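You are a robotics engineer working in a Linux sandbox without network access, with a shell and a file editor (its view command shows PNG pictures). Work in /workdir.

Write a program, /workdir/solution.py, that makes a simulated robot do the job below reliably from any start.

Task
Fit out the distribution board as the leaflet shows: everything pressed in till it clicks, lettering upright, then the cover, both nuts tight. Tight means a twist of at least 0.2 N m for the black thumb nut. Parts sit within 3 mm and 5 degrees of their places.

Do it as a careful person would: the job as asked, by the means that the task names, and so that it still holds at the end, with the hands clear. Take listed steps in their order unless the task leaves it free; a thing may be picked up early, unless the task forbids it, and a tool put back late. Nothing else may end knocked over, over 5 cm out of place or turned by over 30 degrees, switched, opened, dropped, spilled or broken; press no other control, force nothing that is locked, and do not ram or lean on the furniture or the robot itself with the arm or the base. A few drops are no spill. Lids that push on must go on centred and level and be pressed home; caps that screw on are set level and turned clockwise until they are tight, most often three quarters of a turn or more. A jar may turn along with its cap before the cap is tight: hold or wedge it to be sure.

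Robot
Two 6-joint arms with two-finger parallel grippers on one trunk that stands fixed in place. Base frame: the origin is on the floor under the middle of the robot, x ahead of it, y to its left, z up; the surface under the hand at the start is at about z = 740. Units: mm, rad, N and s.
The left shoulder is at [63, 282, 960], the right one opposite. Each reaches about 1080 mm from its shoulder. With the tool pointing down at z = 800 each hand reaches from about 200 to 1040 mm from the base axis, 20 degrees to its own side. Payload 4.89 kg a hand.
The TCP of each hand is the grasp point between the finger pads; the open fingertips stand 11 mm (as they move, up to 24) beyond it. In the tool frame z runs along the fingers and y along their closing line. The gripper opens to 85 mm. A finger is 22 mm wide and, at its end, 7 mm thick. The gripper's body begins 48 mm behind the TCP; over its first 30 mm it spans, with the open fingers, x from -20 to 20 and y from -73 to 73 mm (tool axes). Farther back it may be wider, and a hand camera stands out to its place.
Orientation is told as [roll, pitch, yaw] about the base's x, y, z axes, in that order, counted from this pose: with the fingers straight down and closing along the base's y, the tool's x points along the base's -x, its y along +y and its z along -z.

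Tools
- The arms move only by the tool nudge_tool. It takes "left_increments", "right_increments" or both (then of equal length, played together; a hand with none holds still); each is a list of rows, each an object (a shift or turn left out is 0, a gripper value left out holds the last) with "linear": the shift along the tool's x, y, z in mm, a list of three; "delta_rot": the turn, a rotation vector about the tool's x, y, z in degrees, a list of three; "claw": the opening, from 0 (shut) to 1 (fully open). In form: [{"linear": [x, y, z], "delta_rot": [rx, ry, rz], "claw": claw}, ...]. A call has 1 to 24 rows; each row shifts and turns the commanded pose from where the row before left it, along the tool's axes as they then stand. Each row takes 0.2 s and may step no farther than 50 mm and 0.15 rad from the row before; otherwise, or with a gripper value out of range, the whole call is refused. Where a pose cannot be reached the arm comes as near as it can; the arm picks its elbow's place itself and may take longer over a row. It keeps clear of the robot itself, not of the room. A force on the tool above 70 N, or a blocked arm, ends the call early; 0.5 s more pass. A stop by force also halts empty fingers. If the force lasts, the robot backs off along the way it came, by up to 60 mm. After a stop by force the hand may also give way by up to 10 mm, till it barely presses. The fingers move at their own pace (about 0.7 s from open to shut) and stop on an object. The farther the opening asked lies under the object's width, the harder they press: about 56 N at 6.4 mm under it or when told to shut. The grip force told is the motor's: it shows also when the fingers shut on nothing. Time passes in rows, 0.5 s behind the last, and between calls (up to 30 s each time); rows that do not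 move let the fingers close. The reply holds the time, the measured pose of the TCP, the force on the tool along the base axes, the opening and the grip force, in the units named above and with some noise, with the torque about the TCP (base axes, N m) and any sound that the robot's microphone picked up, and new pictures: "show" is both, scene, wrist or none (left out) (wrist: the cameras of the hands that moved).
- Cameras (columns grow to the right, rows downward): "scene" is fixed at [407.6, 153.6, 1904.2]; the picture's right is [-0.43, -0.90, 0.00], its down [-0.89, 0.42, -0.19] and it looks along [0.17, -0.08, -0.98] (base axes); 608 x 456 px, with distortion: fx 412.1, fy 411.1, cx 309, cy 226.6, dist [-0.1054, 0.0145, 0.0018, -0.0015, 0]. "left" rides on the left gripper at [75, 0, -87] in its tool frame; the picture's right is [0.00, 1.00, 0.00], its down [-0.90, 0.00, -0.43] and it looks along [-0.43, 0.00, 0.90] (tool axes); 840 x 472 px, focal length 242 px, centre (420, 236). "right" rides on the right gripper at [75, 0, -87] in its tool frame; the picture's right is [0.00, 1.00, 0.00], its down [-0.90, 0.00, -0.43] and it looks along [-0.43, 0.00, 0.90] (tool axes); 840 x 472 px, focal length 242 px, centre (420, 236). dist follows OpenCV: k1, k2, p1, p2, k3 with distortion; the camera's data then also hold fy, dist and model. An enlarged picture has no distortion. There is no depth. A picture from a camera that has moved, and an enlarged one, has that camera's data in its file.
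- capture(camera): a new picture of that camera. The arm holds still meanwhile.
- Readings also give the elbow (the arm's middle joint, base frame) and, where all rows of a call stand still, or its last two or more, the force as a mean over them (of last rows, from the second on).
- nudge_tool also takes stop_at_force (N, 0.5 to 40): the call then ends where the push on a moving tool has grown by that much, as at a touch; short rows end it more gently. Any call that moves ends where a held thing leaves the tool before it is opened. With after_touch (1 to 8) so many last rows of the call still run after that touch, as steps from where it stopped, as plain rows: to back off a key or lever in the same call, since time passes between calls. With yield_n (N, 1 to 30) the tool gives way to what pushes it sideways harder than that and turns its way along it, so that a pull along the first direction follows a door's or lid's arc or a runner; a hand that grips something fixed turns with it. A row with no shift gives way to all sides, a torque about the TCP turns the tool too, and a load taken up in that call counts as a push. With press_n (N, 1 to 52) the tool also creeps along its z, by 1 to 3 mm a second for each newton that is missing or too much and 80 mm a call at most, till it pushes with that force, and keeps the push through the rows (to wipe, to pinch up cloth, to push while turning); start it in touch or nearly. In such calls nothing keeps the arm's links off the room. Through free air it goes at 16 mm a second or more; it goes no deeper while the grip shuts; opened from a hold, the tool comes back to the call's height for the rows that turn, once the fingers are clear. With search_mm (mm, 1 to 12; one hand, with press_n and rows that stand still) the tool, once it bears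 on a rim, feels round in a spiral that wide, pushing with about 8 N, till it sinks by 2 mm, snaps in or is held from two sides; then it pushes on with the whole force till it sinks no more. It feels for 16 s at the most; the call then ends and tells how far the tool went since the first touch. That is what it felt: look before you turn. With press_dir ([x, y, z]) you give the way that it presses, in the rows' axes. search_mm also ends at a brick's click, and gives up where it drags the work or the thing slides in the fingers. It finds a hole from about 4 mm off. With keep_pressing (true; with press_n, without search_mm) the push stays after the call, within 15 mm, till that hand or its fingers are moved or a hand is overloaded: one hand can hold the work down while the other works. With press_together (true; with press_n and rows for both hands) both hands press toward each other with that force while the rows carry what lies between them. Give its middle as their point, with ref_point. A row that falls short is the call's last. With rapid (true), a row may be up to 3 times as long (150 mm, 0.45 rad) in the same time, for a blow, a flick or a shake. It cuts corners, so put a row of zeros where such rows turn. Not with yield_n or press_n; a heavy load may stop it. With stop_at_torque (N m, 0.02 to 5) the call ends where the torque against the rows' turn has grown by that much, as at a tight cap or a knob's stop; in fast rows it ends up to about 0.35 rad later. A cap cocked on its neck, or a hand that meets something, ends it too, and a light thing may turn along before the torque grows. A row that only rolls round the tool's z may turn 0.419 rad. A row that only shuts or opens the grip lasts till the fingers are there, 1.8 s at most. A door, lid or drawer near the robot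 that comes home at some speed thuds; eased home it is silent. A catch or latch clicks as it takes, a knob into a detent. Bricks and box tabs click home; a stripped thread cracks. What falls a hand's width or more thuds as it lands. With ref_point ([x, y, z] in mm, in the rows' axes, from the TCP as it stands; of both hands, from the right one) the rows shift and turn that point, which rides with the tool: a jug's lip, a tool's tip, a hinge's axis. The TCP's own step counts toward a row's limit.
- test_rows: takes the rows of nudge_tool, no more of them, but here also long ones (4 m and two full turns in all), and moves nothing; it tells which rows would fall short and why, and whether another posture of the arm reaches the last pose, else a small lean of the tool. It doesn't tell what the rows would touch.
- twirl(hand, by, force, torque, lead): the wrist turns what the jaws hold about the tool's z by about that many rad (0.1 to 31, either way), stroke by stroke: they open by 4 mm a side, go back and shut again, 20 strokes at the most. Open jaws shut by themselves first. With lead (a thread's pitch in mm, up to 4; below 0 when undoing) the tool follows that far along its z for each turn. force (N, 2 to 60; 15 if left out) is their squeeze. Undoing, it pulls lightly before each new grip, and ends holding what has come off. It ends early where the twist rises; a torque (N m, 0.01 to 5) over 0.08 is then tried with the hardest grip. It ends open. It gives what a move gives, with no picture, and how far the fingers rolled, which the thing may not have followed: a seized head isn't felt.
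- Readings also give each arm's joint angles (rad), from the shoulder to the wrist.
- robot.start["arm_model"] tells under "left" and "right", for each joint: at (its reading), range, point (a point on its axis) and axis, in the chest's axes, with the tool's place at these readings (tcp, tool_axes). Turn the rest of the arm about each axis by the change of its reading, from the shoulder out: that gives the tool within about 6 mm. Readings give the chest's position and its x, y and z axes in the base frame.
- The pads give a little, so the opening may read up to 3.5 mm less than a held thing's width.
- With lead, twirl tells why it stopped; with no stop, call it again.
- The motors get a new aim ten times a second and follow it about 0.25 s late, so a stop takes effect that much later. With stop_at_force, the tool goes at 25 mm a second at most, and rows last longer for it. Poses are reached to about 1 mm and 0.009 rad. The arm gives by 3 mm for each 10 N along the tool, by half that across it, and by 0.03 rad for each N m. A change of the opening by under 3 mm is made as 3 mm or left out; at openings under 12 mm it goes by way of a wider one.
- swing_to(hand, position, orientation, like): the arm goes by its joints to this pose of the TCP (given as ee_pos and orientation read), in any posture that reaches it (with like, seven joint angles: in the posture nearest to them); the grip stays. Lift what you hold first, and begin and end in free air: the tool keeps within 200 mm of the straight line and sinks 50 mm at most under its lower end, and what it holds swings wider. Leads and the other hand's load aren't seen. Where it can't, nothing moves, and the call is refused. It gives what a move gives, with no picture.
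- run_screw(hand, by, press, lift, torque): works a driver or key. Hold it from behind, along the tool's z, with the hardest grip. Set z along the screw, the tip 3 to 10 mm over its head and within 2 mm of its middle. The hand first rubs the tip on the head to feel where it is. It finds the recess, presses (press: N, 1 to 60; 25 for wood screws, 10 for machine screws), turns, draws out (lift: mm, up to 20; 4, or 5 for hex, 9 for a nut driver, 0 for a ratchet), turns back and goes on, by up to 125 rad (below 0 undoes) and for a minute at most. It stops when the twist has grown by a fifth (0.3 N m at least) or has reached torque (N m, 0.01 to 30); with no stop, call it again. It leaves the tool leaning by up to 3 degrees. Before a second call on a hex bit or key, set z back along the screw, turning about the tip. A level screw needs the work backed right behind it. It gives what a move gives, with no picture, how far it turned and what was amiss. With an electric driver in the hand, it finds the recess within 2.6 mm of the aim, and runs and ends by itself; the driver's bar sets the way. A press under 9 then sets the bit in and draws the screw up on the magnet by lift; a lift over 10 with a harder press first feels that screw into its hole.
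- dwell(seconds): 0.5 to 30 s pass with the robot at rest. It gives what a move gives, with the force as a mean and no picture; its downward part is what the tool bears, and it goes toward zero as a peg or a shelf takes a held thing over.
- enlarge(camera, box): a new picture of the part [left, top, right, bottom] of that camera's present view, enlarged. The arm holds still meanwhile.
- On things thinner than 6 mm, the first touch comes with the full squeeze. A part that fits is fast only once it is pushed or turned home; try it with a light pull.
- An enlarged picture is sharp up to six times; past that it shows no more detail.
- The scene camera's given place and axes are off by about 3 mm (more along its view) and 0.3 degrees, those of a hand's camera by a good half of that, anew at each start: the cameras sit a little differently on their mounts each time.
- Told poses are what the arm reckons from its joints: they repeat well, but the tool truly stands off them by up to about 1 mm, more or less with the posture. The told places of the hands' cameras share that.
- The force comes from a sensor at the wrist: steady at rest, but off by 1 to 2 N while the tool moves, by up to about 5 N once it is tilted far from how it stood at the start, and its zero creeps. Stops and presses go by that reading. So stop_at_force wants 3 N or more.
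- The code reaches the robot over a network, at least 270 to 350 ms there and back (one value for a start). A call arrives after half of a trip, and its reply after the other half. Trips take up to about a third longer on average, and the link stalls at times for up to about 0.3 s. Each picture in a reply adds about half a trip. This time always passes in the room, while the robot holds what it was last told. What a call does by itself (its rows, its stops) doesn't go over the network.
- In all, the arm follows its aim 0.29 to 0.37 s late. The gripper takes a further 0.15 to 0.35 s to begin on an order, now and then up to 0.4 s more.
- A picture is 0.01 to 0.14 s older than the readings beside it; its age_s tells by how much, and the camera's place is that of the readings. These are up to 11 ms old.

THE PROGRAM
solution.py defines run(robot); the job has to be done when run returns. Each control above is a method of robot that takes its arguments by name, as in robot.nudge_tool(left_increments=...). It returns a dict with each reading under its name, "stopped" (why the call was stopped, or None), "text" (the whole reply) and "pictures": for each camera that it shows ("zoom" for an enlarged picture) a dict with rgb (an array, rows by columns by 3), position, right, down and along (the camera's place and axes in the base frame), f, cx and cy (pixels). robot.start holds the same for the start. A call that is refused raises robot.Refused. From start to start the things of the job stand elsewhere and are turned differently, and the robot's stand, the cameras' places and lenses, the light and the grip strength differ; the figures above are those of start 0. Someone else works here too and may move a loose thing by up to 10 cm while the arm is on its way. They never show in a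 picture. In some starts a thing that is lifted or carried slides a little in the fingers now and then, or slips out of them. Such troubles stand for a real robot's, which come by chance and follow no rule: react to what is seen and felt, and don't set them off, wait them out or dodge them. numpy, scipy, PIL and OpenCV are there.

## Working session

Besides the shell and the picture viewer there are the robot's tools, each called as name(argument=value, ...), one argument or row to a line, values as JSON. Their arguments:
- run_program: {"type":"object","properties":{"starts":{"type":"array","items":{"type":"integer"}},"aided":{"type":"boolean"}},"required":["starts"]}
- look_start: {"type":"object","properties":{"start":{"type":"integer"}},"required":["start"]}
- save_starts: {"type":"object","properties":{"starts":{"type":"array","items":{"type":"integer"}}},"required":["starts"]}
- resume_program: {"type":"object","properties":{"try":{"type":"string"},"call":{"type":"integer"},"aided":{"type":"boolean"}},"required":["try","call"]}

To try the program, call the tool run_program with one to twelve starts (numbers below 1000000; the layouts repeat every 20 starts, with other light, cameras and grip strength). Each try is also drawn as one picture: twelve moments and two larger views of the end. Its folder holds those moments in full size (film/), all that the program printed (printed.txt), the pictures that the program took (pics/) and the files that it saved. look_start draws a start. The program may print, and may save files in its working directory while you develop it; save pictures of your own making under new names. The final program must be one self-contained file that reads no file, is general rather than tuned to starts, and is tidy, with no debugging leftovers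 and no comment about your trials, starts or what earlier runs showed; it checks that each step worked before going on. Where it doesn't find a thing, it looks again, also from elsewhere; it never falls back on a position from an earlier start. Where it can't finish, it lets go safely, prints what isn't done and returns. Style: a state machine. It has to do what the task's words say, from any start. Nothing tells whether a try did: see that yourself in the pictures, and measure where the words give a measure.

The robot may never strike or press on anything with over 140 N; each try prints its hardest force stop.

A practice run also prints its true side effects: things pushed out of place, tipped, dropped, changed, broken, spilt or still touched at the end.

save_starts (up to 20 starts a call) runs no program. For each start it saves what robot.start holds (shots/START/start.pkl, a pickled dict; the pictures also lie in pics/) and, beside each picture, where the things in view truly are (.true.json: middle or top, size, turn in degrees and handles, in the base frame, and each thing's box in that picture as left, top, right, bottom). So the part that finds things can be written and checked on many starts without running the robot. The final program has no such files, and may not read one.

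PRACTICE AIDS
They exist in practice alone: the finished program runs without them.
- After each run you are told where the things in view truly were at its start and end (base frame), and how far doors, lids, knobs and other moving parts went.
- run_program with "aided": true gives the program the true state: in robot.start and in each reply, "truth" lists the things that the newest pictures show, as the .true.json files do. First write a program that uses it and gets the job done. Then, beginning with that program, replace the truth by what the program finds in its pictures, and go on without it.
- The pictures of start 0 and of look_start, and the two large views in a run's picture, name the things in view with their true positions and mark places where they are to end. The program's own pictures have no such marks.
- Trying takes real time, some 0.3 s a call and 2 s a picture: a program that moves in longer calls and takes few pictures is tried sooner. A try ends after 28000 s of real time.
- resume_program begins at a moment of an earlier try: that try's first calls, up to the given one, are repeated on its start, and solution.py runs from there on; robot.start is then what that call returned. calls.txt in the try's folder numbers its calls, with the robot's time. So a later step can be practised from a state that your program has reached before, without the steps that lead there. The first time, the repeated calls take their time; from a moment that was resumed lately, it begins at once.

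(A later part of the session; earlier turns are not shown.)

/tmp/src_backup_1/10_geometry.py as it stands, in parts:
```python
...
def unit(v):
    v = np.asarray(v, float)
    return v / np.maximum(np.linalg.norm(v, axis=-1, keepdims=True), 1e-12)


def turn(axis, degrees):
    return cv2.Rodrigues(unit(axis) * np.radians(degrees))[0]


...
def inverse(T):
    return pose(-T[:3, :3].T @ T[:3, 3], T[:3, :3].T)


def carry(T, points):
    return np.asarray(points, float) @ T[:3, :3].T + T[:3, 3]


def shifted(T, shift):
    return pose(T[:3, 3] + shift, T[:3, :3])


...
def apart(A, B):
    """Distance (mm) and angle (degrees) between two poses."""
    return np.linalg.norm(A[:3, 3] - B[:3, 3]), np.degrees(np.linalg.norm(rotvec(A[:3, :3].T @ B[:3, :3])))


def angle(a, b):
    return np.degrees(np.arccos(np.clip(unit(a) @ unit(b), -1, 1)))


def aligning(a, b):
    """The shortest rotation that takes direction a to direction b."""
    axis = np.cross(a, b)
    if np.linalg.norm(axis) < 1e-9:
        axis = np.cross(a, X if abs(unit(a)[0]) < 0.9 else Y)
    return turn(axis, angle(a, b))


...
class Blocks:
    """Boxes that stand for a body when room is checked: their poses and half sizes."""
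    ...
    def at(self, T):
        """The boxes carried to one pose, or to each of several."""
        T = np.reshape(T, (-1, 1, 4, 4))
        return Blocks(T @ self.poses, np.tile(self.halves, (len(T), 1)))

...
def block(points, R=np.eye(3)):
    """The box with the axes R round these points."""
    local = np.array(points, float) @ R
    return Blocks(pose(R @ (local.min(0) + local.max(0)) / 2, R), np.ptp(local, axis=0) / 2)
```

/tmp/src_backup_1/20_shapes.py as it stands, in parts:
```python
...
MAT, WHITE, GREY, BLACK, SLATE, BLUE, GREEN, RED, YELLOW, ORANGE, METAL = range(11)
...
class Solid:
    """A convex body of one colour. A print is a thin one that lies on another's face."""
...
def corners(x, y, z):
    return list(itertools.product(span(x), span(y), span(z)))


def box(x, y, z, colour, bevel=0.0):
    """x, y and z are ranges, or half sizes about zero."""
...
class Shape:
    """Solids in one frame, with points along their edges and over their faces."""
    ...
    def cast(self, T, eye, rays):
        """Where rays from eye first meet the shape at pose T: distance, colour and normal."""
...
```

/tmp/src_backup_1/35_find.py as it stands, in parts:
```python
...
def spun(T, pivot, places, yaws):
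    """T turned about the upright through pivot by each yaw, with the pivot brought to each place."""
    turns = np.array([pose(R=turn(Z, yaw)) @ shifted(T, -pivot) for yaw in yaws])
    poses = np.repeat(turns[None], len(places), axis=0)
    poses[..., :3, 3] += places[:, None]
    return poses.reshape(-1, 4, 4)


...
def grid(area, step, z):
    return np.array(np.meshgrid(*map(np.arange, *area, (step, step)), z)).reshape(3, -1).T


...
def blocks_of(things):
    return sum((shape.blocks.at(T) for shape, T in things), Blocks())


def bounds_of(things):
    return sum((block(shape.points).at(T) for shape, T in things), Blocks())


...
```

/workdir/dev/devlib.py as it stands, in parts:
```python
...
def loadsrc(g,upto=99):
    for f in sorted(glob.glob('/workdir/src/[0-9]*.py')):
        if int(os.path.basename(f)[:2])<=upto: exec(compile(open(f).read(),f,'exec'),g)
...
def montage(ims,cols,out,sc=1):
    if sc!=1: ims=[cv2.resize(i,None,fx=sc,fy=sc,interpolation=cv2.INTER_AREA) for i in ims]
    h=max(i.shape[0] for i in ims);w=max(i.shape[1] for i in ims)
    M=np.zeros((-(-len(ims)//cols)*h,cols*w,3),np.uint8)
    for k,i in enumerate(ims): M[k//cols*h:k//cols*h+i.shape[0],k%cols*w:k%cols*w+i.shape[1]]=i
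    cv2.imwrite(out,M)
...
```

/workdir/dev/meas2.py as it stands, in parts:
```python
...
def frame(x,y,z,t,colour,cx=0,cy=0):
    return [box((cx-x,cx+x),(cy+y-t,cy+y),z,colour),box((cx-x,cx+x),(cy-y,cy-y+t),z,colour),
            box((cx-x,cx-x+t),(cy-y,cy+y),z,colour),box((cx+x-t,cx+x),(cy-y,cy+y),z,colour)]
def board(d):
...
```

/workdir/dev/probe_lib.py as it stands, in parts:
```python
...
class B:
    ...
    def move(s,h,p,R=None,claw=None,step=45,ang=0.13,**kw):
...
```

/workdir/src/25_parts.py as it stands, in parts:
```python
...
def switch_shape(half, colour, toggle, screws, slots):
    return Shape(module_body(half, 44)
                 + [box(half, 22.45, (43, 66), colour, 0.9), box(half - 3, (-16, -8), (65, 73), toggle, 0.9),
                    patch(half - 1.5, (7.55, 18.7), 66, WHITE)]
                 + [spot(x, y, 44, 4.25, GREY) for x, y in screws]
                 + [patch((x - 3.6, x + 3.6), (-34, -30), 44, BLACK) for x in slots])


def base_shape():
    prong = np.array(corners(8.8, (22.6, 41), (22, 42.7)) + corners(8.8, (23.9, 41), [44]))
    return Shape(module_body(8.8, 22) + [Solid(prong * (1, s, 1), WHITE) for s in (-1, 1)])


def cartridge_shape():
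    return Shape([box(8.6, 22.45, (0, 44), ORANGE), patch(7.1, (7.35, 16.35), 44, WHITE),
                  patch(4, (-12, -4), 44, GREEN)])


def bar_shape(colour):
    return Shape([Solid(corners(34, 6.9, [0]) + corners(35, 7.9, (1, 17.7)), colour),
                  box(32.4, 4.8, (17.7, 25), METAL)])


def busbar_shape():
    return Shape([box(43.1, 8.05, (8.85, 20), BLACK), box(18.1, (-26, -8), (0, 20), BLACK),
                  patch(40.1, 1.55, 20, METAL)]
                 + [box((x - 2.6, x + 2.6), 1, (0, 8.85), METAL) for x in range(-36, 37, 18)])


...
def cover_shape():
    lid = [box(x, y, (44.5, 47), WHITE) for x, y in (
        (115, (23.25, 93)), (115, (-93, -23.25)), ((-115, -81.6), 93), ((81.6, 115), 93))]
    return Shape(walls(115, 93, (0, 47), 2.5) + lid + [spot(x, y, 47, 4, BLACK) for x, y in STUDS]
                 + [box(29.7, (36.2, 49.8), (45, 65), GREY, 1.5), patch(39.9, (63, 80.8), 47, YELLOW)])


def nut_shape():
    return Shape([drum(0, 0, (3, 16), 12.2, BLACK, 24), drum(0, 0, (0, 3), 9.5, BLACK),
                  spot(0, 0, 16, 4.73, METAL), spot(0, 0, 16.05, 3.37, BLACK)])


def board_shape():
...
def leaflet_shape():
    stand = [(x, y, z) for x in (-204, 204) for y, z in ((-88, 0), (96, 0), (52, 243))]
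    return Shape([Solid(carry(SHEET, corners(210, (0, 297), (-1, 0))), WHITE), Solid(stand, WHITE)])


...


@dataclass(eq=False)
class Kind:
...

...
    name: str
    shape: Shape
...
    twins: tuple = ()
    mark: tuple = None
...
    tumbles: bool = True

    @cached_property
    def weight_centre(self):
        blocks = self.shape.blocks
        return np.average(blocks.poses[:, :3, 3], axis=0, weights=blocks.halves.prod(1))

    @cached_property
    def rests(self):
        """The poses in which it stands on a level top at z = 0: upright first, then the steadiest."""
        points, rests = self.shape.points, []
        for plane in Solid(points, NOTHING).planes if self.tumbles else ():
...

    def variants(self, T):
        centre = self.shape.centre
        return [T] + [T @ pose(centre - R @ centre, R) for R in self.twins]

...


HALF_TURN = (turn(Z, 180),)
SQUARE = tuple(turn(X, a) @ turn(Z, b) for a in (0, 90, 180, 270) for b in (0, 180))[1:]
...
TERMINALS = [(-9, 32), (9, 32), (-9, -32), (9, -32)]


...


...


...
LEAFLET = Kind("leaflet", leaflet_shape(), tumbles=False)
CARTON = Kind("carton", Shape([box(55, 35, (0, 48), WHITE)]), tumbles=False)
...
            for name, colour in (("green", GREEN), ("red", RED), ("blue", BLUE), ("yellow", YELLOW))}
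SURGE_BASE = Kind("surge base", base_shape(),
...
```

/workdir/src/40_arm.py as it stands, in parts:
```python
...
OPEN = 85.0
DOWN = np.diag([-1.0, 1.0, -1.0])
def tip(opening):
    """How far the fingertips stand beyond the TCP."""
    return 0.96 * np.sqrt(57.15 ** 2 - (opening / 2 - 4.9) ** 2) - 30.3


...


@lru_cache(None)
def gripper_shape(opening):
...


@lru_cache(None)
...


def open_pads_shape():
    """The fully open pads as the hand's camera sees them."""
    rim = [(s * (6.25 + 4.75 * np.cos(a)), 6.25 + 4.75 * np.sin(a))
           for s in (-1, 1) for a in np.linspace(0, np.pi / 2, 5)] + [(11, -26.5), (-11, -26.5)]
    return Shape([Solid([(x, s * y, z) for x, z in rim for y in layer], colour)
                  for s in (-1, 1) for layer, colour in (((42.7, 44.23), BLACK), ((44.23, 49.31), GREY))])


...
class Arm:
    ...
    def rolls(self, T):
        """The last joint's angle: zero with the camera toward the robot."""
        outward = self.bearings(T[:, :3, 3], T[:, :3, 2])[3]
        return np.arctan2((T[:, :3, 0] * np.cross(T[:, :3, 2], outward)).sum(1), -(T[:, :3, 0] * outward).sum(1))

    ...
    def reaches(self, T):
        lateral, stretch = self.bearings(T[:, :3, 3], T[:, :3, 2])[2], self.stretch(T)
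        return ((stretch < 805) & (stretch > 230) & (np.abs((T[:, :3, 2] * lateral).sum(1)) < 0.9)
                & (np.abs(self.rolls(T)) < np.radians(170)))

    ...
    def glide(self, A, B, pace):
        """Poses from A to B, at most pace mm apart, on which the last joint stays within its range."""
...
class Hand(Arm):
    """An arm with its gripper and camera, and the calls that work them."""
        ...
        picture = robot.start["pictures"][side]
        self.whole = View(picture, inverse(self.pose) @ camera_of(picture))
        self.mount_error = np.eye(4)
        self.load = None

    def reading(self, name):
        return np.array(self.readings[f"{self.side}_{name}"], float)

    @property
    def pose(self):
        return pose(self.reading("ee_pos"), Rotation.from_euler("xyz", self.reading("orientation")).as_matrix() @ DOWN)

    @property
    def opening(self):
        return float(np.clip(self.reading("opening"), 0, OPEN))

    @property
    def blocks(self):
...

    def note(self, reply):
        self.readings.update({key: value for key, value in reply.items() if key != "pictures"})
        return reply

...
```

```bash
cd /workdir; git init -q 2>/dev/null; cp -r src /tmp/src_backup_1; python3 - <<'E'
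s=open('src/25_parts.py').read()
i=s.index("@dataclass(eq=False)\nclass Kind")
j=s.index("    @cached_property\n    def weight_centre")
s=s[:i]+'''def grip(closing, x, y, z):
    """The stretch of a part that may lie between the pads: a box whose y axis is the closing line."""
    return block(corners(x, y, z), aligning(Y, closing))


@dataclass(eq=False)
class Kind:
    """A kind of thing. It is fitted by one of its first `fitting_grips` grips.

    twins are turns about the shape's centre that leave its outline about the same, and mark is the point,
    normal and colour of a print that tells them apart. alike are turns that leave it just the same."""
    name: str
    shape: Shape
    grips: tuple = ()
    twins: tuple = ()
    mark: tuple = None
    alike: tuple = ()
    fitting_grips: int = 1
    tumbles: bool = True

'''+s[j:]
i=s.index("HALF_TURN = ")
s=s[:i]+'''HALF_TURN = (turn(Z, 180),)
SQUARE = tuple(turn(X, a) @ turn(Z, b) for a in (0, 90, 180, 270) for b in (0, 180))[1:]
ROUND = tuple(turn(Z, a) for a in range(30, 360, 30))
TERMINALS = [(-9, 32), (9, 32), (-9, -32), (9, -32)]


def bar_kind(name, colour):
    return Kind(name, bar_shape(colour), (grip(X, 35, 7.9, (1, 17.7)), grip(Y, 20, 7.9, (1, 17.7))), alike=HALF_TURN)


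def switch_kind(name, half, *looks):
    grips = (grip(Y, half, 22.45, (44, 66)), grip(X, half, 22.45, (18, 62)))
    return Kind(name, switch_shape(half, *looks), grips, HALF_TURN)


BOARD = Kind("board", board_shape(), twins=HALF_TURN, tumbles=False)
LEAFLET = Kind("leaflet", leaflet_shape(), tumbles=False)
CARTON = Kind("carton", Shape([box(55, 35, (0, 48), WHITE)]), tumbles=False)
NEUTRAL_BAR = bar_kind("neutral bar", BLUE)
EARTH_BAR = bar_kind("earth bar", GREEN)
MAIN_SWITCH = switch_kind("main switch", 17.8, BLACK, RED, TERMINALS, [])
TRIP = switch_kind("earth leakage trip", 17.8, GREY, BLACK, TERMINALS[:3], [9])
BREAKERS = {colour: switch_kind(f"{name} breaker", 8.8, colour, BLACK, [(0, 32)], [0])
            for name, colour in (("green", GREEN), ("red", RED), ("blue", BLUE), ("yellow", YELLOW))}
SURGE_BASE = Kind("surge base", base_shape(),
                  (grip(X, 8.8, 17, (5, 22)), grip(Y, 8.8, (22.6, 41), (22, 43)), grip(Y, 8.8, (-41, -22.6), (22, 43))),
                  HALF_TURN, ((0, -41, 2.8), -Y, YELLOW))
CARTRIDGE = Kind("surge cartridge", cartridge_shape(), (grip(Y, 8.6, 22.45, (0, 44)), grip(X, 8.6, 22.45, (0, 44))),
                 SQUARE, ((0, -8, 44), Z, GREEN))
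BUSBAR = Kind("comb busbar", busbar_shape(), (grip(X, 18.1, (-26, -8), (0, 20)), grip(Y, 18.1, (-26, 8.05), (9, 20))))
COVER = Kind("cover", cover_shape(), (grip(Y, 12, (36.2, 49.8), (47, 63.5)),), HALF_TURN, tumbles=False)
NUT = Kind("thumb nut", nut_shape(), tuple(grip(Y, 7, 12.6, (3, 16)).at(pose(R=turn(Z, a))) for a in range(0, 180, 30)),
           alike=ROUND, fitting_grips=6)
'''
s=s.replace('''    def variants(self, T):
        centre = self.shape.centre
        return [T] + [T @ pose(centre - R @ centre, R) for R in self.twins]
''','''    def variants(self, T):
        centre = self.shape.centre
        return [T] + [T @ pose(centre - R @ centre, R) for R in self.twins]

    def rest_near(self, T):
        """The rest that is nearest to the way in which it lies at T."""
        return max(self.rests, key=lambda rest: rest[2, :3] @ T[2, :3])
''')
open('src/25_parts.py','w').write(s)

s=open('src/40_arm.py').read()
i=s.index("@lru_cache(None)\ndef gripper_shape");j=s.index("def open_pads_shape")
s=s[:i]+'''def gripper_boxes(opening, shut):
    """The ranges, in the tool's frame, that the gripper fills between two openings: fingers first, in pairs."""
    inner, outer, end = shut / 2, opening / 2, tip(shut)
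    finger = [(11, (inner, outer + 7), (end - 37.5, end)), (7.5, (inner + 7, outer + 14.5), (end - 45, end - 6)),
              (19.5, (inner, outer + 35), (-50, end - 36))]
    return ([(x, sorted(s * np.array(y)), z) for x, y, z in finger for s in (-1, 1)]
            + [(20, 75, (-98, -47)), (42, 42, (-300, -98)), ((-54, 65), 15, (-118, -80)), ((65, 100), 15, (-117, -88))])


@lru_cache(None)
def gripper_shape(opening):
    return Shape([box(*ranges, BLACK) for ranges in gripper_boxes(opening, opening)])


@lru_cache(None)
def gripper_blocks(opening, shut):
    """The room that the gripper needs, with more to spare the farther a piece is from the fingertips."""
    blocks = sum((block(corners(*ranges)) for ranges in gripper_boxes(opening, shut)), Blocks())
    blocks.halves[4:] += np.array([1.5, 1.5, 4, 6, 5, 5])[:, None]
    return blocks


'''+s[j:]
open('src/40_arm.py','w').write(s)
E
cat > src/45_room.py <<'E'

# ------------------------------------------------------------------ the room

@dataclass(eq=False)
class Thing:
    """A loose thing. lost: it is not at T. sure: it is known which way round it lies."""
    kind: Kind
    T: np.ndarray = None
    lost: bool = False
    sure: bool = False

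    @property
    def centre(self):
        return carry(self.T, self.kind.shape.centre)


TABLE_TOP = block(corners((0, 1600), 1200, (TABLE - 100, TABLE)))
NEIGHBOURS = (block(corners((0, 1600), (760, 1200), (TABLE, TABLE + 200)))
              + block(corners((0, 1600), (-1200, -760), (TABLE, TABLE + 200)))
              + block(corners((1240, 1600), 1200, (TABLE, TABLE + 300))))
TRUNK = block(corners((-200, 190), 400, (0, 1100)))
UNSEEN = block(corners((0, 1600), 1200, (TABLE, TABLE + 270)))


class Room:
    """What is known of the board, the parts fitted in it and the loose things."""

    def __init__(self):
        self.board = None
        self.assembly = BOARD.shape
        self.fitted = []
        self.loose = []
        self.mat = WORK_AREA

    def note_fitted(self, thing, seat):
        self.loose.remove(thing)
        self.fitted.append((thing.kind.shape, seat))
        solids = [Solid(carry(seat, s.points), s.colour, s.is_print) for s in thing.kind.shape.solids]
        self.assembly = Shape(self.assembly.solids + solids)

    def loose_shapes(self, *without):
        return [(t.kind.shape, t.T) for t in self.loose if not t.lost and t not in without]

    def known(self, *without):
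        """The shapes and poses of all known things but these."""
        built = [(shape, self.board @ seat) for shape, seat in [(BOARD.shape, np.eye(4))] + self.fitted]
        return built + self.loose_shapes(*without)

    def obstacles(self, *without):
        return TABLE_TOP + NEIGHBOURS + TRUNK + (UNSEEN if self.board is None else blocks_of(self.known(*without)))

    def free_places(self, thing, count=6):
        """Places on the mat with room all round, not far from the robot nor from the thing."""
        places = grid(np.clip(self.mat + [[50], [-50]], (370, -450), (800, 450)), 20, TABLE)
        posts = block([(0, 0, 5), (0, 0, 100)]).at(spun(np.eye(4), 0 * Z, places, [0]))
        room = posts.gaps(bounds_of(self.known(thing)), thing.kind.shape.radius + 90) - thing.kind.shape.radius
        cost = np.linalg.norm(places - thing.centre, axis=1) / 300 + np.abs(places[:, 0] - 500) / 300 - room / 25
        cost[room < 8] = np.inf
        found = []
        while len(found) < count and np.isfinite(cost.min()):
            found.append((cost.min() + 3.6, places[cost.argmin()]))
            cost[np.linalg.norm(places - found[-1][1], axis=1) < 70] = np.inf
        return found
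E
cat > src/50_plan.py <<'E'

# ------------------------------------------------------------------ planning

STANDOFF = 90.0
STEEPEST = np.cos(np.radians(66))
WAY_IN = np.array([pose(-back * Z) for back in (0, 20, 45, STANDOFF)])
WAY_UP = np.array([pose(up * Z) for up in (20, 45, STANDOFF)])


@dataclass
class Grasps:
    """Tool poses in a part's frame that share a grip, with how poor a hold each gives."""
    G: np.ndarray
    cost: np.ndarray
    width: float
    fitting: bool


@lru_cache(None)
def grasps_of(kind):
    """For each grip, the ways to lay the fingers on it that keep the gripper off the rest of the part."""
    found = []
    for number, stretch in enumerate(kind.grips):
        frame, (half_x, half_width, half_z) = stretch.poses[0], stretch.halves[0]
        width = round(2 * half_width, 1)
        turns = np.array([pose(R=turn(Y, a) @ turn(Z, b)) for a in range(0, 360, 10) for b in (0, 180)])
        shifts = np.array([pose((x, 0, z - tip(width))) for x in range(-9, 10, 3) for z in np.arange(-2.5, 22, 1.5)])
        local = (turns[:, None] @ shifts).reshape(-1, 4, 4)
        cells = (np.arange(12) + 0.5) / 6 - 1
        face = np.array([(u * half_x, 0, v * half_z) for u in cells for v in cells])
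        on_pad = (face - local[:, None, :3, 3]) @ local[:, :3, :3] - tip(width) * Z
        touching = (np.abs(on_pad[..., 0]) < 10) & (on_pad[..., 2] < -1) & (on_pad[..., 2] > -30)
        area = touching.mean(1) * 4 * half_x * half_z
        off_centre = np.linalg.norm(touching @ face / np.maximum(touching.sum(1), 1)[:, None], axis=1)
        cost = np.maximum(0, 1 - area / min(330, 4 * half_x * half_z)) * 5 + 0.08 * off_centre
        G, cost = frame @ local[area > 75], cost[area > 75] + 0.3 * (number >= kind.fitting_grips)
        gaps = gripper_blocks(min(width + 8, OPEN), width + 2.2).at(G).gaps(kind.shape.blocks, 1)
        clear = gaps.reshape(len(G), -1).min(1) > 0.9
        found.append(Grasps(G[clear], cost[clear], width, number < kind.fitting_grips))
    return found


def clearance(hand, tools, opening, width, obstacles):
    """For each tool pose: the least gap to anything there and on the ways in and up; -inf if out of reach."""
    poses = np.concatenate([tools[:, None] @ WAY_IN, WAY_UP @ tools[:, None]], axis=1)
    reached = hand.reaches(poses.reshape(-1, 4, 4)).reshape(len(tools), -1).all(1)
    gaps = np.full(len(tools), -np.inf)
    if reached.any():
        poses = poses[reached].reshape(-1, 4, 4)
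        fingers = gripper_blocks(opening, width).at(poses).gaps(obstacles, 6).reshape(reached.sum(), -1)
        links = hand.links(poses).gaps(obstacles, 21).reshape(reached.sum(), -1) - 15
        gaps[reached] = np.minimum(fingers.min(1), links.min(1))
    return gaps


def strain(hand, tools):
    """How awkward each tool pose is for the arm."""
    return 0.15 * np.abs(hand.rolls(tools)) + np.maximum(0, hand.stretch(tools) - 760) / 40


def above_table(tools, width):
    blocks = gripper_blocks(min(width + 12, OPEN), width)
    poses = tools[:, None] @ blocks.poses
    return (poses[..., 2, 3] - (np.abs(poses[..., 2, :3]) * blocks.halves).sum(2)).min(1) - TABLE


@dataclass
class Move:
    """One pick and place: the part goes to target, which is its seat or a place on the mat."""
    hand: Hand
    G: np.ndarray
    width: float
    opening: float
    target: np.ndarray
    fitting: bool
    cost: float


def release_opening(width):
    return min(width + 7, OPEN)


class Planner:
    """Finds the next move that brings a thing nearer to its seat."""

    def __init__(self, room, hands, thing, seat):
        self.hands, self.kind = hands, thing.kind
        self.obstacles = room.obstacles(thing)
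        self.off_table = Blocks(self.obstacles.poses[1:], self.obstacles.halves[1:])
        self.seats = [room.board @ seat @ pose(R=R) for R in (np.eye(3), *self.kind.alike)]
        self.places = room.free_places(thing)

    def next_move(self, T):
        return next(filter(None, (self.chain(T, stops) for stops in range(4))), None)

    def chain(self, T, stops):
        """The first move of a chain that reaches the seat by way of so many places on the mat."""
        if stops == 0:
            return min(self.fitting_moves(T), key=lambda move: move.cost, default=None)
        moves = sorted(self.staging_moves(T, stops), key=lambda move: move.cost)
        return next((move for move in moves[:12 // stops] if self.chain(move.target, stops - 1)), None)

    def picks(self, hand, T, grasps, cost):
        """The best few of these grasps that the hand can take at T: index, opening and cost of each."""
        tools = T @ grasps.G
        height = above_table(tools, grasps.width)
        cost = np.where((tools[:, 2, 2] < -STEEPEST) & (height > 1.4) & hand.reaches(tools), cost, np.inf)
        cost = cost + 0.25 * np.maximum(0, 3 - height) + strain(hand, tools)
        ways = [tuple(way) for way in np.round(grasps.G[:, :3, 0] * 20).astype(int)]
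        order = np.argsort(cost)[:np.isfinite(cost).sum()]
        best = {}
        for index in np.array_split(order[:600], 5):
            if len(index) and len(best) < 3:
                for spare in (14, 8):
                    opening = min(grasps.width + spare, OPEN)
                    gaps = clearance(hand, tools[index], opening, grasps.width, self.off_table)
                    total = cost[index] + 0.4 * (6 - gaps) + (spare < 14)
                    for i, value in zip(index[gaps > 1.5], total[gaps > 1.5]):
                        if ways[i] not in best or value < best[ways[i]][2]:
                            best[ways[i]] = (i, opening, value)
        return sorted(best.values(), key=lambda pick: pick[2])[:4]

    @lru_cache(None)
    def seat_costs(self, hand, number):
        """For each grasp of one grip: what it costs at the best of the equal seats, and that seat."""
        grasps = grasps_of(self.kind)[number]
        tilt = np.degrees(np.arccos(np.clip(-grasps.G[:, 2, 2], -1, 1)))
        usable = np.nonzero((tilt < 35) & (grasps.cost < 3.5))[0]
        costs = np.full((len(self.seats), len(tilt)), np.inf)
        for row, seat in zip(costs, self.seats):
            tools = seat @ grasps.G[usable]
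            gaps = clearance(hand, tools, release_opening(grasps.width), grasps.width, self.obstacles)
            row[usable] = np.where(gaps > 0.9, tilt[usable] / 4 + strain(hand, tools), np.inf)
        return costs.min(0), costs.argmin(0)

    def fitting_moves(self, T):
        for hand, (number, grasps) in itertools.product(self.hands, enumerate(grasps_of(self.kind))):
            if grasps.fitting and T[2, 2] > 0.5:
                at_seat, seat = self.seat_costs(hand, number)
                for i, opening, cost in self.picks(hand, T, grasps, grasps.cost + at_seat):
                    cost += crossing(hand, T)
                    yield Move(hand, grasps.G[i], grasps.width, opening, self.seats[seat[i]], True, cost)

    def staging_moves(self, T, stops):
        """Moves to the mat that leave the part as it lies or turn it nearer to upright."""
        now = self.kind.rest_near(T)
        rests = [rest for rest in self.kind.rests[:6] if rest is now or rest[2, 2] > T[2, 2] + 0.3]
        rests = [rest for rest in rests if angle(rest[2, :3], T[2, :3]) < 125 and 1 - rest[2, 2] < stops - 0.5]
        for hand, rest, grasps in itertools.product(self.hands, rests, grasps_of(self.kind)):
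            put = shifted(rest, TABLE * Z) @ grasps.G
            height = above_table(put, grasps.width)
            leans = 2 - np.abs(put[:, 2, 2]) - np.abs((T @ grasps.G)[:, 2, 2])
            cost = grasps.cost + 0.25 * np.maximum(0, 4 - height) + 3 * leans
            cost = np.where((put[:, 2, 2] < -STEEPEST) & (height > 2), cost, np.inf)
            for i, opening, cost in self.picks(hand, T, grasps, cost):
                for target, more in self.targets(hand, rest, grasps.G[i], grasps.width):
                    total = cost + more + crossing(hand, T) + 3 * (1 - rest[2, 2])
                    yield Move(hand, grasps.G[i], grasps.width, opening, target, False, total)

    def targets(self, hand, rest, G, width):
        """The best two poses on the mat, well apart in heading, in which the hand can leave the part."""
        if not self.places:
            return
        yaws = np.arange(0, 360, 15)
        pivot = carry(rest, self.kind.shape.centre) * (1, 1, 0)
        poses = spun(rest, pivot, np.array([place for _, place in self.places]), yaws)
        tools = poses @ G
        gaps = clearance(hand, tools, min(width + 12, OPEN), width, self.off_table)
        cost = np.repeat([cost for cost, _ in self.places], len(yaws)) + strain(hand, tools) + 0.5 * (6 - gaps)
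        cost = np.where(gaps > 3, cost + np.array([crossing(hand, T) for T in poses]), np.inf)
        for _ in range(2):
            best = cost.argmin()
            if np.isfinite(cost[best]):
                yield poses[best], cost[best]
            cost[poses[:, :3, 0] @ poses[best, :3, 0] + poses[:, :3, 1] @ poses[best, :3, 1] > 0.9] = np.inf


def crossing(hand, T):
    """What it costs for a hand to work over on the other's side."""
    return max(0.0, 60 - hand.sign * T[1, 3]) / 120


def route(hand, goal, obstacles, room=14.0):
    """Poses by which the hand and its load get to the goal with room to spare, or None."""
    start, body = hand.pose, hand.blocks

    def gaps(poses):
        return np.minimum(body.at(poses).gaps(obstacles, room + 1).reshape(len(poses), -1).min(1),
                          hand.links(poses).gaps(obstacles, room + 11).reshape(len(poses), -1).min(1) - 10)

    def raised(T, z, inward):
        return shifted(T, (z - T[2, 3]) * Z + inward * unit((hand.base - T[:3, 3]) * (1, 1, 0)))

    def options():
        yield [goal]
        for more, inward in itertools.product((0, 35, 70, 120, 180, 260), (0, 100)):
            z = max(start[2, 3], goal[2, 3]) + more
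            over = [raised(start, z, inward), raised(goal, z, inward)]
            hub = pose((460, (start[1, 3] + goal[1, 3]) / 2, z), DOWN)
            for ways in (over, [over[0], hub, over[1]]):
                yield ways + [goal]

    ends = np.array([start, goal])
    for ways in options():
        ways = [b for a, b in zip([start, *ways], ways) if max(apart(a, b)) > 1 or b is goal]
        poses = np.vstack([hand.glide(a, b, 12) for a, b in zip([start, *ways], ways)])
        aside = np.linalg.norm(poses[:, None, :2, 3] - ends[:, :2, 3], axis=2)
        needed = np.minimum(room, (gaps(ends) - 0.5 + 0.2 * aside).min(1))
        within = hand.reaches(poses) | (np.linalg.norm(poses[:, :3, 3] - start[:3, 3], axis=1) < 25)
        if within.all() and (gaps(poses) >= needed).all():
            return ways
    return None


def viewpoints(hand, point, normal, obstacles, blockers):
    """Poses of the empty hand from which its camera sees a point that faces along normal, the best first."""
    offsets = [(r * np.cos(a), r * np.sin(a), up) for r in (0, 70, 130, 190) for up in (110, 150, 210)
               for a in np.arange(0, 2 * np.pi, np.pi / 6)[:12 if r else 1]]
    positions = np.repeat(point + np.array(offsets), 11, axis=0)
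    tools = hand.poses(positions, np.tile(-Z, (len(positions), 1)), np.tile(np.radians(range(-150, 151, 30)), len(offsets)))
    cameras = tools @ hand.whole.camera
    sight = point - cameras[:, :3, 3]
    local = (unit(sight)[:, None] @ cameras[:, :3, :3])[:, 0]
    facing = -unit(sight) @ normal
    cost = np.linalg.norm(sight, axis=1) / 100 + 3 * (1 - facing) + 4 * (1 - local[:, 2]) + strain(hand, tools)
    usable = hand.reaches(tools) & (facing > 0.4) & (local[:, 2] > 0.75) & (local[:, 1] < 0.12) & (local[:, 1] > -0.5)
    for i in sorted(np.nonzero(usable)[0], key=lambda i: cost[i])[:150]:
        spare = min(gripper_blocks(OPEN, OPEN).at(tools[i]).gaps(obstacles).min(), hand.links(tools[i:i + 1]).gaps(obstacles).min())
        eye, distance = cameras[i, :3, 3], np.linalg.norm(sight[i])
        rays = unit(sight[i] + 4 * np.vstack([np.eye(3), -np.eye(3)]))
        if spare > 20 and all(shape.cast(T, eye, rays)[0].min() > distance - 8 for shape, T in blockers):
            yield cost[i] + crossing(hand, tools[i]), tools[i]
E
python3 - <<'E'
s=open('/workdir/src/40_arm.py').read()
s=s.replace('''    def note(self, reply):''','''    @property
    def blocks(self):
        """The room that the gripper and its load take, in the tool's frame."""
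        blocks = gripper_blocks(round(self.opening), round(self.opening))
        return blocks + self.load.shape.blocks.at(inverse(self.load.G)) if self.load else blocks

    def note(self, reply):''')
open('/workdir/src/40_arm.py','w').write(s)
E
cat > dev/tplan.py <<'E'
from devlib import *; loadsrc(globals(),50)
KK={k.name:k for k in [BOARD,LEAFLET,COVER,CARTON,NEUTRAL_BAR,EARTH_BAR,MAIN_SWITCH,SURGE_BASE,CARTRIDGE,TRIP,*BREAKERS.values(),BUSBAR,NUT]}
STEPS=[(NEUTRAL_BAR,(-45,68,12)),(EARTH_BAR,(45,68,12)),(SURGE_BASE,(-36,0,14.5)),(MAIN_SWITCH,(-63,0,14.5)),(CARTRIDGE,(-36,0,36.5)),(TRIP,(-9,0,14.5))]+[(k,(18+18*i,0,14.5)) for i,k in enumerate(BREAKERS.values())]+[(BUSBAR,(36,-33,49.65)),(COVER,(0,0,28)),(NUT,(-97,-66,75)),(NUT,(97,-66,75))]
class Rb: pass
for i in [int(a) for a in sys.argv[1:]]:
    rb=Rb();rb.start=pickle.load(open(f'../shots/{i}/start.pkl','rb'));rd=dict(rb.start)
    H=[Hand(s,rb,rd) for s in('left','right')];room=Room();F=pickle.load(open(f'../data/found{i}.pkl','rb'))
    room.mat=np.array([(310,-600),(1000,540.)])
    for n,T in F:
        if n=='board': room.board=T
        else: room.loose.append(Thing(KK[n],T if 'nut' not in n else pose((*carry(T,NUT.shape.centre)[:2],740))))
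    print('layout',i,room.board[:2,3].round())
    for k,p in STEPS:
        th=[t for t in room.loose if t.kind is k][0];s=f'  {k.name:19s}{th.centre[:2].round()}';t0=time.time()
        for n in range(5):
            m=Planner(room,H,th,pose(p)).next_move(th.T)
            if m is None: s+=' NONE';break
            a,b=th.T@m.G,m.target@m.G
            s+=f" | {m.hand.side[0]} w{m.width:.0f}/{m.opening:.0f} t{angle(a[:3,2],-Z):.0f}>{angle(b[:3,2],-Z):.0f} r{np.degrees(m.hand.rolls(np.array([a,b]))).round()} c{m.cost:.1f} "+(f'G{carry(m.G,tip(m.width)*Z).round(1)}' if m.fitting else f'{m.target[:2,3].round()}')
            th.T=m.target
            if m.fitting: break
        room.note_fitted(th,pose(p));print(s,f'{time.time()-t0:.1f}s',flush=True)
E
cd dev; export OMP_NUM_THREADS=1 OPENBLAS_NUM_THREADS=1; time python3 tplan.py 0 6
```

```text
layout 0 [706.  10.]
  neutral bar        [872. 435.] | l w70/84 t0>0 r[-14.  -4.] c6.4 [498. 427.] | l w70/84 t60>30 r[-1. 52.] c6.9 [510. 430.] | l w70/84 t0>0 r[41. 17.] c2.5 G[ 0.  -0.   7.3] 3.1s
  earth bar          [833. 292.] | l w70/84 t0>0 r[ 6. -2.] c6.4 [459.  56.] | r w70/84 t30>60 r[128.  14.] c8.3 [ 470. -110.] | r w70/84 t0>0 r[ 38. -19.] c2.5 G[ 0.  -0.   7.3] 3.2s
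  surge base         [690. 441.] | l w18/32 t40>50 r[10.  0.] c6.2 [750. 430.] | l w18/32 t0>0 r[-87.  20.] c0.3 G[ 0. -0.  4.] 0.5s
  main switch        [746. 238.] | l w45/59 t50>40 r[83.  5.] c3.9 [770. 410.] | l w45/59 t0>0 r[  5. 108.] c0.4 G[ 0.   0.  45.5] 0.7s
  surge cartridge    [440. 303.] | l w45/59 t0>0 r[-104.    2.] c4.7 [409. 364.] | l w45/59 t50>40 r[ 1. 75.] c4.9 [490. 430.] | l w45/59 t0>0 r[ 56. 110.] c2.1 G[ 3.  0. 23.] 1.7s
  earth leakage trip [948. 353.] | l w45/59 t10>10 r[-18. 102.] c5.4 [799. 315.] | l w45/59 t40>50 r[ 83. -18.] c3.5 [790. 350.] | l w45/59 t0>0 r[-20. 112.] c0.4 G[ 0.   0.  45.5] 1.0s
  green breaker      [591. 316.] | l w45/59 t0>0 r[-80. -66.] c0.5 G[ 3.   0.  45.5] 0.4s
  red breaker        [574. 187.] | l w45/59 t0>0 r[-74. -65.] c0.5 G[ 3.   0.  45.5] 0.4s
  blue breaker       [501. 229.] | l w45/59 t0>0 r[-79. -64.] c0.5 G[ 3.   0.  45.5] 0.4s
  yellow breaker     [614. 255.] | l w45/59 t0>0 r[-65. -63.] c0.5 G[ 3.   0.  45.5] 0.4s
  comb busbar        [ 916. -333.] | r w36/50 t0>0 r[140. -23.] c2.7 G[  0.  -23.    3.5] 0.3s
  cover              [ 598. -326.] | r w14/28 t0>0 r[  31. -112.] c1.3 G[ 0.  43.  48.8] 0.3sTraceback (most recent call last):
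  File "/workdir/dev/tplan.py", line 16, in <module>
    m=Planner(room,H,th,pose(p)).next_move(th.T)
  File "/workdir/src/50_plan.py", line 94, in next_move
    return next(filter(None, (self.chain(T, stops) for stops in range(4))), None)
  File "/workdir/src/50_plan.py", line 94, in <genexpr>
    return next(filter(None, (self.chain(T, stops) for stops in range(4))), None)
                              ~~~~~~~~~~^^^^^^^^^^
  File "/workdir/src/50_plan.py", line 99, in chain
    return min(self.fitting_moves(T), key=lambda move: move.cost, default=None)
  File "/workdir/src/50_plan.py", line 139, in fitting_moves
    at_seat, seat = self.seat_costs(hand, number)
                    ~~~~~~~~~~~~~~~^^^^^^^^^^^^^^
  File "/workdir/src/50_plan.py", line 132, in seat_costs
    gaps = clearance(hand, tools, release_opening(grasps.width), grasps.width, self.obstacles)
  File "/workdir/src/50_plan.py", line 46, in clearance
    reached = hand.reaches(poses.reshape(-1, 4, 4)).reshape(len(tools), -1).all(1)
              ~~~~~~~~~~~~~~~~~~~~~~~~~~~~~~~~~~~~~~~~~~~~~^^^^^^^^^^^^^^^^
ValueError: cannot reshape array of size 0 into shape (0,newaxis)

real	0m16.242s
user	0m13.694s
sys	0m2.395s
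```

```bash
cd /workdir; python3 - <<'E'
s=open('src/50_plan.py').read()
s=s.replace('''        cost = np.maximum(0, 1 - area / min(330, 4 * half_x * half_z)) * 5 + 0.08 * off_centre
''','''        beyond = np.maximum(0, -on_pad[..., 2].max(1))
        cost = np.maximum(0, 1 - area / min(330, 3.4 * half_x * half_z)) * 5 + 0.08 * off_centre + 0.3 * beyond
''')
s=s.replace('''        gaps = gripper_blocks(min(width + 8, OPEN), width + 2.2).at(G).gaps(kind.shape.blocks, 1)
''','''        body = kind.shape.blocks
        rest = body.gaps(block([frame[:3, 3]]), 1) > 0
        gaps = gripper_blocks(min(width + 8, OPEN), width + 2.2).at(G).gaps(Blocks(body.poses[rest], body.halves[rest]), 1)
''')
s=s.replace('''            leans = 2 - np.abs(put[:, 2, 2]) - np.abs((T @ grasps.G)[:, 2, 2])
            cost = grasps.cost + 0.25 * np.maximum(0, 4 - height) + 3 * leans
''','''            leans = (1 + put[:, 2, 2]) ** 2 + (1 + (T @ grasps.G)[:, 2, 2]) ** 2
            cost = grasps.cost + 0.25 * np.maximum(0, 4 - height) + 12 * leans
''')
s=s.replace('''        if reached.any():
        poses''','XXX')
s=s.replace("reshape(len(tools), -1).all(1)","reshape(poses.shape[:2]).all(1)")
open('src/50_plan.py','w').write(s)
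E
cd dev; export OMP_NUM_THREADS=1 OPENBLAS_NUM_THREADS=1; (python3 tplan.py 0 1 2 3 4 5 6 7 8 9 > a.txt 2>&1 & python3 tplan.py 10 11 12 13 14 15 16 17 18 19 > b.txt 2>&1; wait); cat a.txt b.txt > c.txt; grep -c NONE c.txt; grep -E "NONE|Error" c.txt; grep -A14 -E "layout (6|14|4) " c.txt; grep -v layout c.txt | awk -F'|' '{print NF-1}' | sort | uniq -c
```

```text
10
  thumb nut          [786.  31.] NONE 12.6s
  surge cartridge    [890. 227.] NONE 0.7s
  earth leakage trip [716. 155.] NONE 1.1s
  thumb nut          [ 833. -123.] NONE 11.6s
  earth leakage trip [1024.  254.] NONE 0.4s
  neutral bar        [902. 239.] NONE 0.5s
  earth bar          [1026.  282.] NONE 0.5s
  earth bar          [953. 240.] NONE 0.6s
  main switch        [882. 181.] NONE 0.2s
  comb busbar        [ 800. -196.] NONE 1.2s
layout 4 [706. -90.]
  neutral bar        [788. 118.] | l w70/84 t10>10 r[-165.   -3.] c9.5 [498. 427.] | l w70/84 t60>30 r[-1. 52.] c7.5 [510. 430.] | l w70/84 t0>0 r[41. 24.] c2.0 G[ 0.  -0.   7.3] 2.8s
  earth bar          [526. 108.] | l w70/84 t30>60 r[50. -6.] c8.3 [450.  70.] | l w70/84 t0>0 r[-18.  29.] c3.1 G[ 0.  -3.   7.3] 1.3s
  surge base         [861. 335.] | l w18/32 t0>0 r[-92.   6.] c6.4 [471. 419.] | l w18/32 t50>40 r[ 6. 57.] c6.0 [490. 430.] | l w18/32 t0>0 r[-49.  27.] c0.3 G[ 0.  -0.   5.5] 0.5s
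  main switch        [713. 347.] | l w45/59 t30>60 r[-72.  84.] c6.6 [470. 430.] | l w45/59 t0>0 r[ 55. 115.] c0.5 G[ 0.   0.  45.5] 0.4s
  surge cartridge    [890. 227.] NONE 0.7s
  earth leakage trip [716. 155.] NONE 1.1s
  green breaker      [693. 217.] | l w45/59 t0>0 r[-80. -60.] c0.5 G[ 3.   0.  45.5] 0.1s
  red breaker        [616. 111.] | l w45/59 t0>0 r[-65. -59.] c0.5 G[ 3.   0.  45.5] 0.1s
  blue breaker       [597. 295.] | l w45/59 t0>0 r[-93. -58.] c0.5 G[ 3.   0.  45.5] 0.1s
  yellow breaker     [635. 156.] | l w45/59 t0>0 r[-77. -57.] c0.7 G[ 3.   0.  45.5] 0.1s
  comb busbar        [ 841. -512.] | r w36/50 t0>0 r[-104.  -15.] c2.3 G[  0.  -23.    3.5] 0.1s
  cover              [ 679. -338.] | r w14/28 t0>0 r[19. 74.] c1.2 G[ 0.  43.  48.8] 0.1s
  thumb nut          [ 833. -123.] NONE 11.6s
  thumb nut          [ 908. -402.] | r w25/39 t0>0 r[  8. -10.] c0.2 G[3.  0.  4.5] 7.1s
--
layout 6 [605. -40.]
  neutral bar        [873. 234.] | l w70/84 t10>10 r[-48. 121.] c8.0 [370. 118.] | r w70/84 t30>60 r[-149.  -94.] c11.1 [370.  50.] | l w70/84 t0>0 r[-41.  24.] c2.1 G[ 0.  -0.   7.3] 3.4s
  earth bar          [685. 175.] | l w70/84 t0>0 r[ 36. -11.] c5.9 [361.  59.] | r w70/84 t30>60 r[108. -94.] c10.3 [370.  50.] | l w70/84 t0>0 r[-41.  30.] c2.1 G[ 0.  -0.   7.3] 3.3s
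  surge base         [376. 355.] | l w18/32 t10>10 r[115.   5.] c6.7 [429. 384.] | l w18/32 t50>40 r[ -2. 104.] c6.2 [450. 390.] | l w18/32 t0>0 r[ -16. -153.] c0.6 G[ 0.  -0.   5.5] 0.6s
  main switch        [814. 333.] | l w45/59 t30>60 r[ 6. -1.] c5.1 [450. 410.] | l w45/59 t0>0 r[ -4. -65.] c0.3 G[ 0.   0.  45.5] 0.4s
  surge cartridge    [718. 352.] | l w45/53 t50>40 r[65. 82.] c7.8 [470. 390.] | l w45/59 t0>0 r[ 61. 117.] c2.1 G[ 3.   0.  24.5] 1.4s
  earth leakage trip [743. -42.] | r w45/59 t10>10 r[ -27. -118.] c3.8 G[-1.8  0.  48.1] 0.3s
  green breaker      [500. 253.] | l w45/59 t0>0 r[-63. -59.] c0.5 G[ 3.   0.  45.5] 0.1s
  red breaker        [546. 153.] | l w45/59 t0>0 r[-63. -58.] c0.5 G[ 3.   0.  45.5] 0.1s
  blue breaker       [630. 352.] | l w45/59 t0>0 r[-116.  -57.] c0.6 G[ 3.   0.  45.5] 0.2s
  yellow breaker     [535. 205.] | l w45/59 t0>0 r[-80. -56.] c0.5 G[ 3.   0.  45.5] 0.1s
  comb busbar        [ 755. -506.] | r w36/50 t0>0 r[  4. 158.] c2.4 G[  0.  -23.    3.5] 0.1s
  cover              [ 417. -359.] | r w14/28 t0>0 r[10. 68.] c1.1 G[ 0.  43.  48.8] 0.1s
  thumb nut          [ 436. -123.] | r w25/39 t0>0 r[ 8. -3.] c0.2 G[2.6 1.5 4.5] 8.1s
  thumb nut          [ 725. -264.] | r w25/39 t10>10 r[-2. 14.] c2.9 G[3.8 0.  5.1] 8.5s
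--
layout 14 [755.  12.]
  neutral bar        [786. 458.] | l w70/84 t30>60 r[11.  3.] c8.2 [490. 430.] | l w70/84 t0>0 r[10. 17.] c1.9 G[ 0.  -0.   7.3] 1.1s
  earth bar          [1026.  282.] NONE 0.5s
  surge base         [641. 412.] | l w18/32 t40>50 r[-32.   2.] c6.3 [470. 430.] | l w18/32 t0>0 r[100.  19.] c0.4 G[ 0.  -0.   5.5] 0.1s
  main switch        [859. 218.] | l w45/59 t40>50 r[ 52. -64.] c6.7 [490.  70.] | l w45/59 t0>0 r[-50. 107.] c0.5 G[ 0.   0.  45.5] 0.4s
  surge cartridge    [886. 455.] | l w45/59 t0>0 r[54. -4.] c5.3 [489. 424.] | l w45/59 t50>40 r[-2. 54.] c5.0 [510. 430.] | l w45/59 t0>0 r[ 42. 109.] c2.0 G[ 3.   0.  24.5] 2.0s
  earth leakage trip [872. 334.] | l w45/59 t0>0 r[-12.  -5.] c4.9 [458.  88.] | l w45/59 t50>40 r[ -2. -41.] c2.7 [490.  70.] | l w45/59 t0>0 r[-35. 111.] c0.5 G[ 0.   0.  45.5] 0.8s
  green breaker      [565. 309.] | l w45/59 t0>0 r[-59. -67.] c0.5 G[ 3.   0.  45.5] 0.1s
  red breaker        [645. 192.] | l w45/59 t0>0 r[-100.  -66.] c0.6 G[ 3.   0.  45.5] 0.1s
  blue breaker       [752. 316.] | l w45/59 t0>0 r[-109.  -65.] c0.6 G[ 3.   0.  45.5] 0.1s
  yellow breaker     [697. 249.] | l w45/59 t0>0 r[-80. -64.] c0.5 G[ 3.   0.  45.5] 0.1s
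  comb busbar        [ 919. -295.] | r w36/50 t0>0 r[ 59. -21.] c2.2 G[  0.  -23.    3.5] 0.1s
  cover              [ 581. -336.] | r w14/28 t0>0 r[77. 69.] c1.3 G[ 0.  43.  48.8] 0.1s
  thumb nut          [886. -75.] | r w25/39 t10>10 r[-15.  -0.] c3.7 G[3.8 0.  5.1] 7.7s
  thumb nut          [ 874. -176.] | r w25/39 t10>10 r[-39.  14.] c3.0 G[ 3.3 -1.9  5.1] 7.6s
     10 0
    162 1
     56 2
     51 3
      1 5
```

```bash
cd /workdir/dev; export OMP_NUM_THREADS=1 OPENBLAS_NUM_THREADS=1; grep -E "layout|NONE|\|.*\|.*\|.*\|" c.txt | grep -B1 -v layout | grep -v "^--" | cut -c1-250; python3 - <<'E'
from devlib import *; loadsrc(globals(),50)
KK={k.name:k for k in [BOARD,LEAFLET,COVER,CARTON,NEUTRAL_BAR,EARTH_BAR,MAIN_SWITCH,SURGE_BASE,CARTRIDGE,TRIP,*BREAKERS.values(),BUSBAR,NUT]}
ims=[]
for i in range(20):
    F=pickle.load(open(f'../data/found{i}.pkl','rb'));im=np.full((450,660,3),255,np.uint8)
    for n,T in F:
        for s in KK[n].shape.solids:
            if s.is_print: continue
            p=carry(T,s.points);q=np.column_stack([330-p[:,1]/2,(1150-p[:,0])/2]).astype(np.int32)
            col={BLUE:(255,0,0),GREEN:(0,160,0),RED:(0,0,255),YELLOW:(0,200,220),ORANGE:(0,120,255),WHITE:(150,150,150)}.get(s.colour,(0,0,0))
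            cv2.polylines(im,[cv2.convexHull(q)],True,col,1)
    cv2.putText(im,str(i),(10,440),0,1,(0,0,0),2);ims.append(im)
for k,sel in enumerate(([0,1,2,3,4,5,8,9,10],[11,12,13,14,15,16,17,18,19])): montage([ims[j] for j in sel],3,f'../pics/lay{k}.png')
E
```

```text
layout 2 [655.  10.]
  thumb nut          [786.  31.] NONE 12.6s
layout 4 [706. -90.]
  surge cartridge    [890. 227.] NONE 0.7s
  earth leakage trip [716. 155.] NONE 1.1s
  thumb nut          [ 833. -123.] NONE 11.6s
layout 5 [705. -39.]
  earth leakage trip [1024.  254.] NONE 0.4s
layout 8 [605.  10.]
  neutral bar        [806. 363.] | l w70/84 t0>0 r[-128.   -3.] c7.4 [518. 427.] | l w70/84 t0>0 r[  -3. -108.] c6.5 [530. 442.] | l w70/84 t0>0 r[  72. -107.] c6.7 [530. 418.] | l w70/84 t30>60 r[-126.  -29.] c10.6 [370. 190.] | l w70/84 t0>0 r[-74.
layout 13 [605. -39.]
  neutral bar        [902. 239.] NONE 0.5s
layout 14 [755.  12.]
  earth bar          [1026.  282.] NONE 0.5s
layout 16 [655. -40.]
  earth bar          [953. 240.] NONE 0.6s
layout 17 [754.  11.]
  main switch        [882. 181.] NONE 0.2s
layout 19 [655. -39.]
  comb busbar        [ 800. -196.] NONE 1.2s
```

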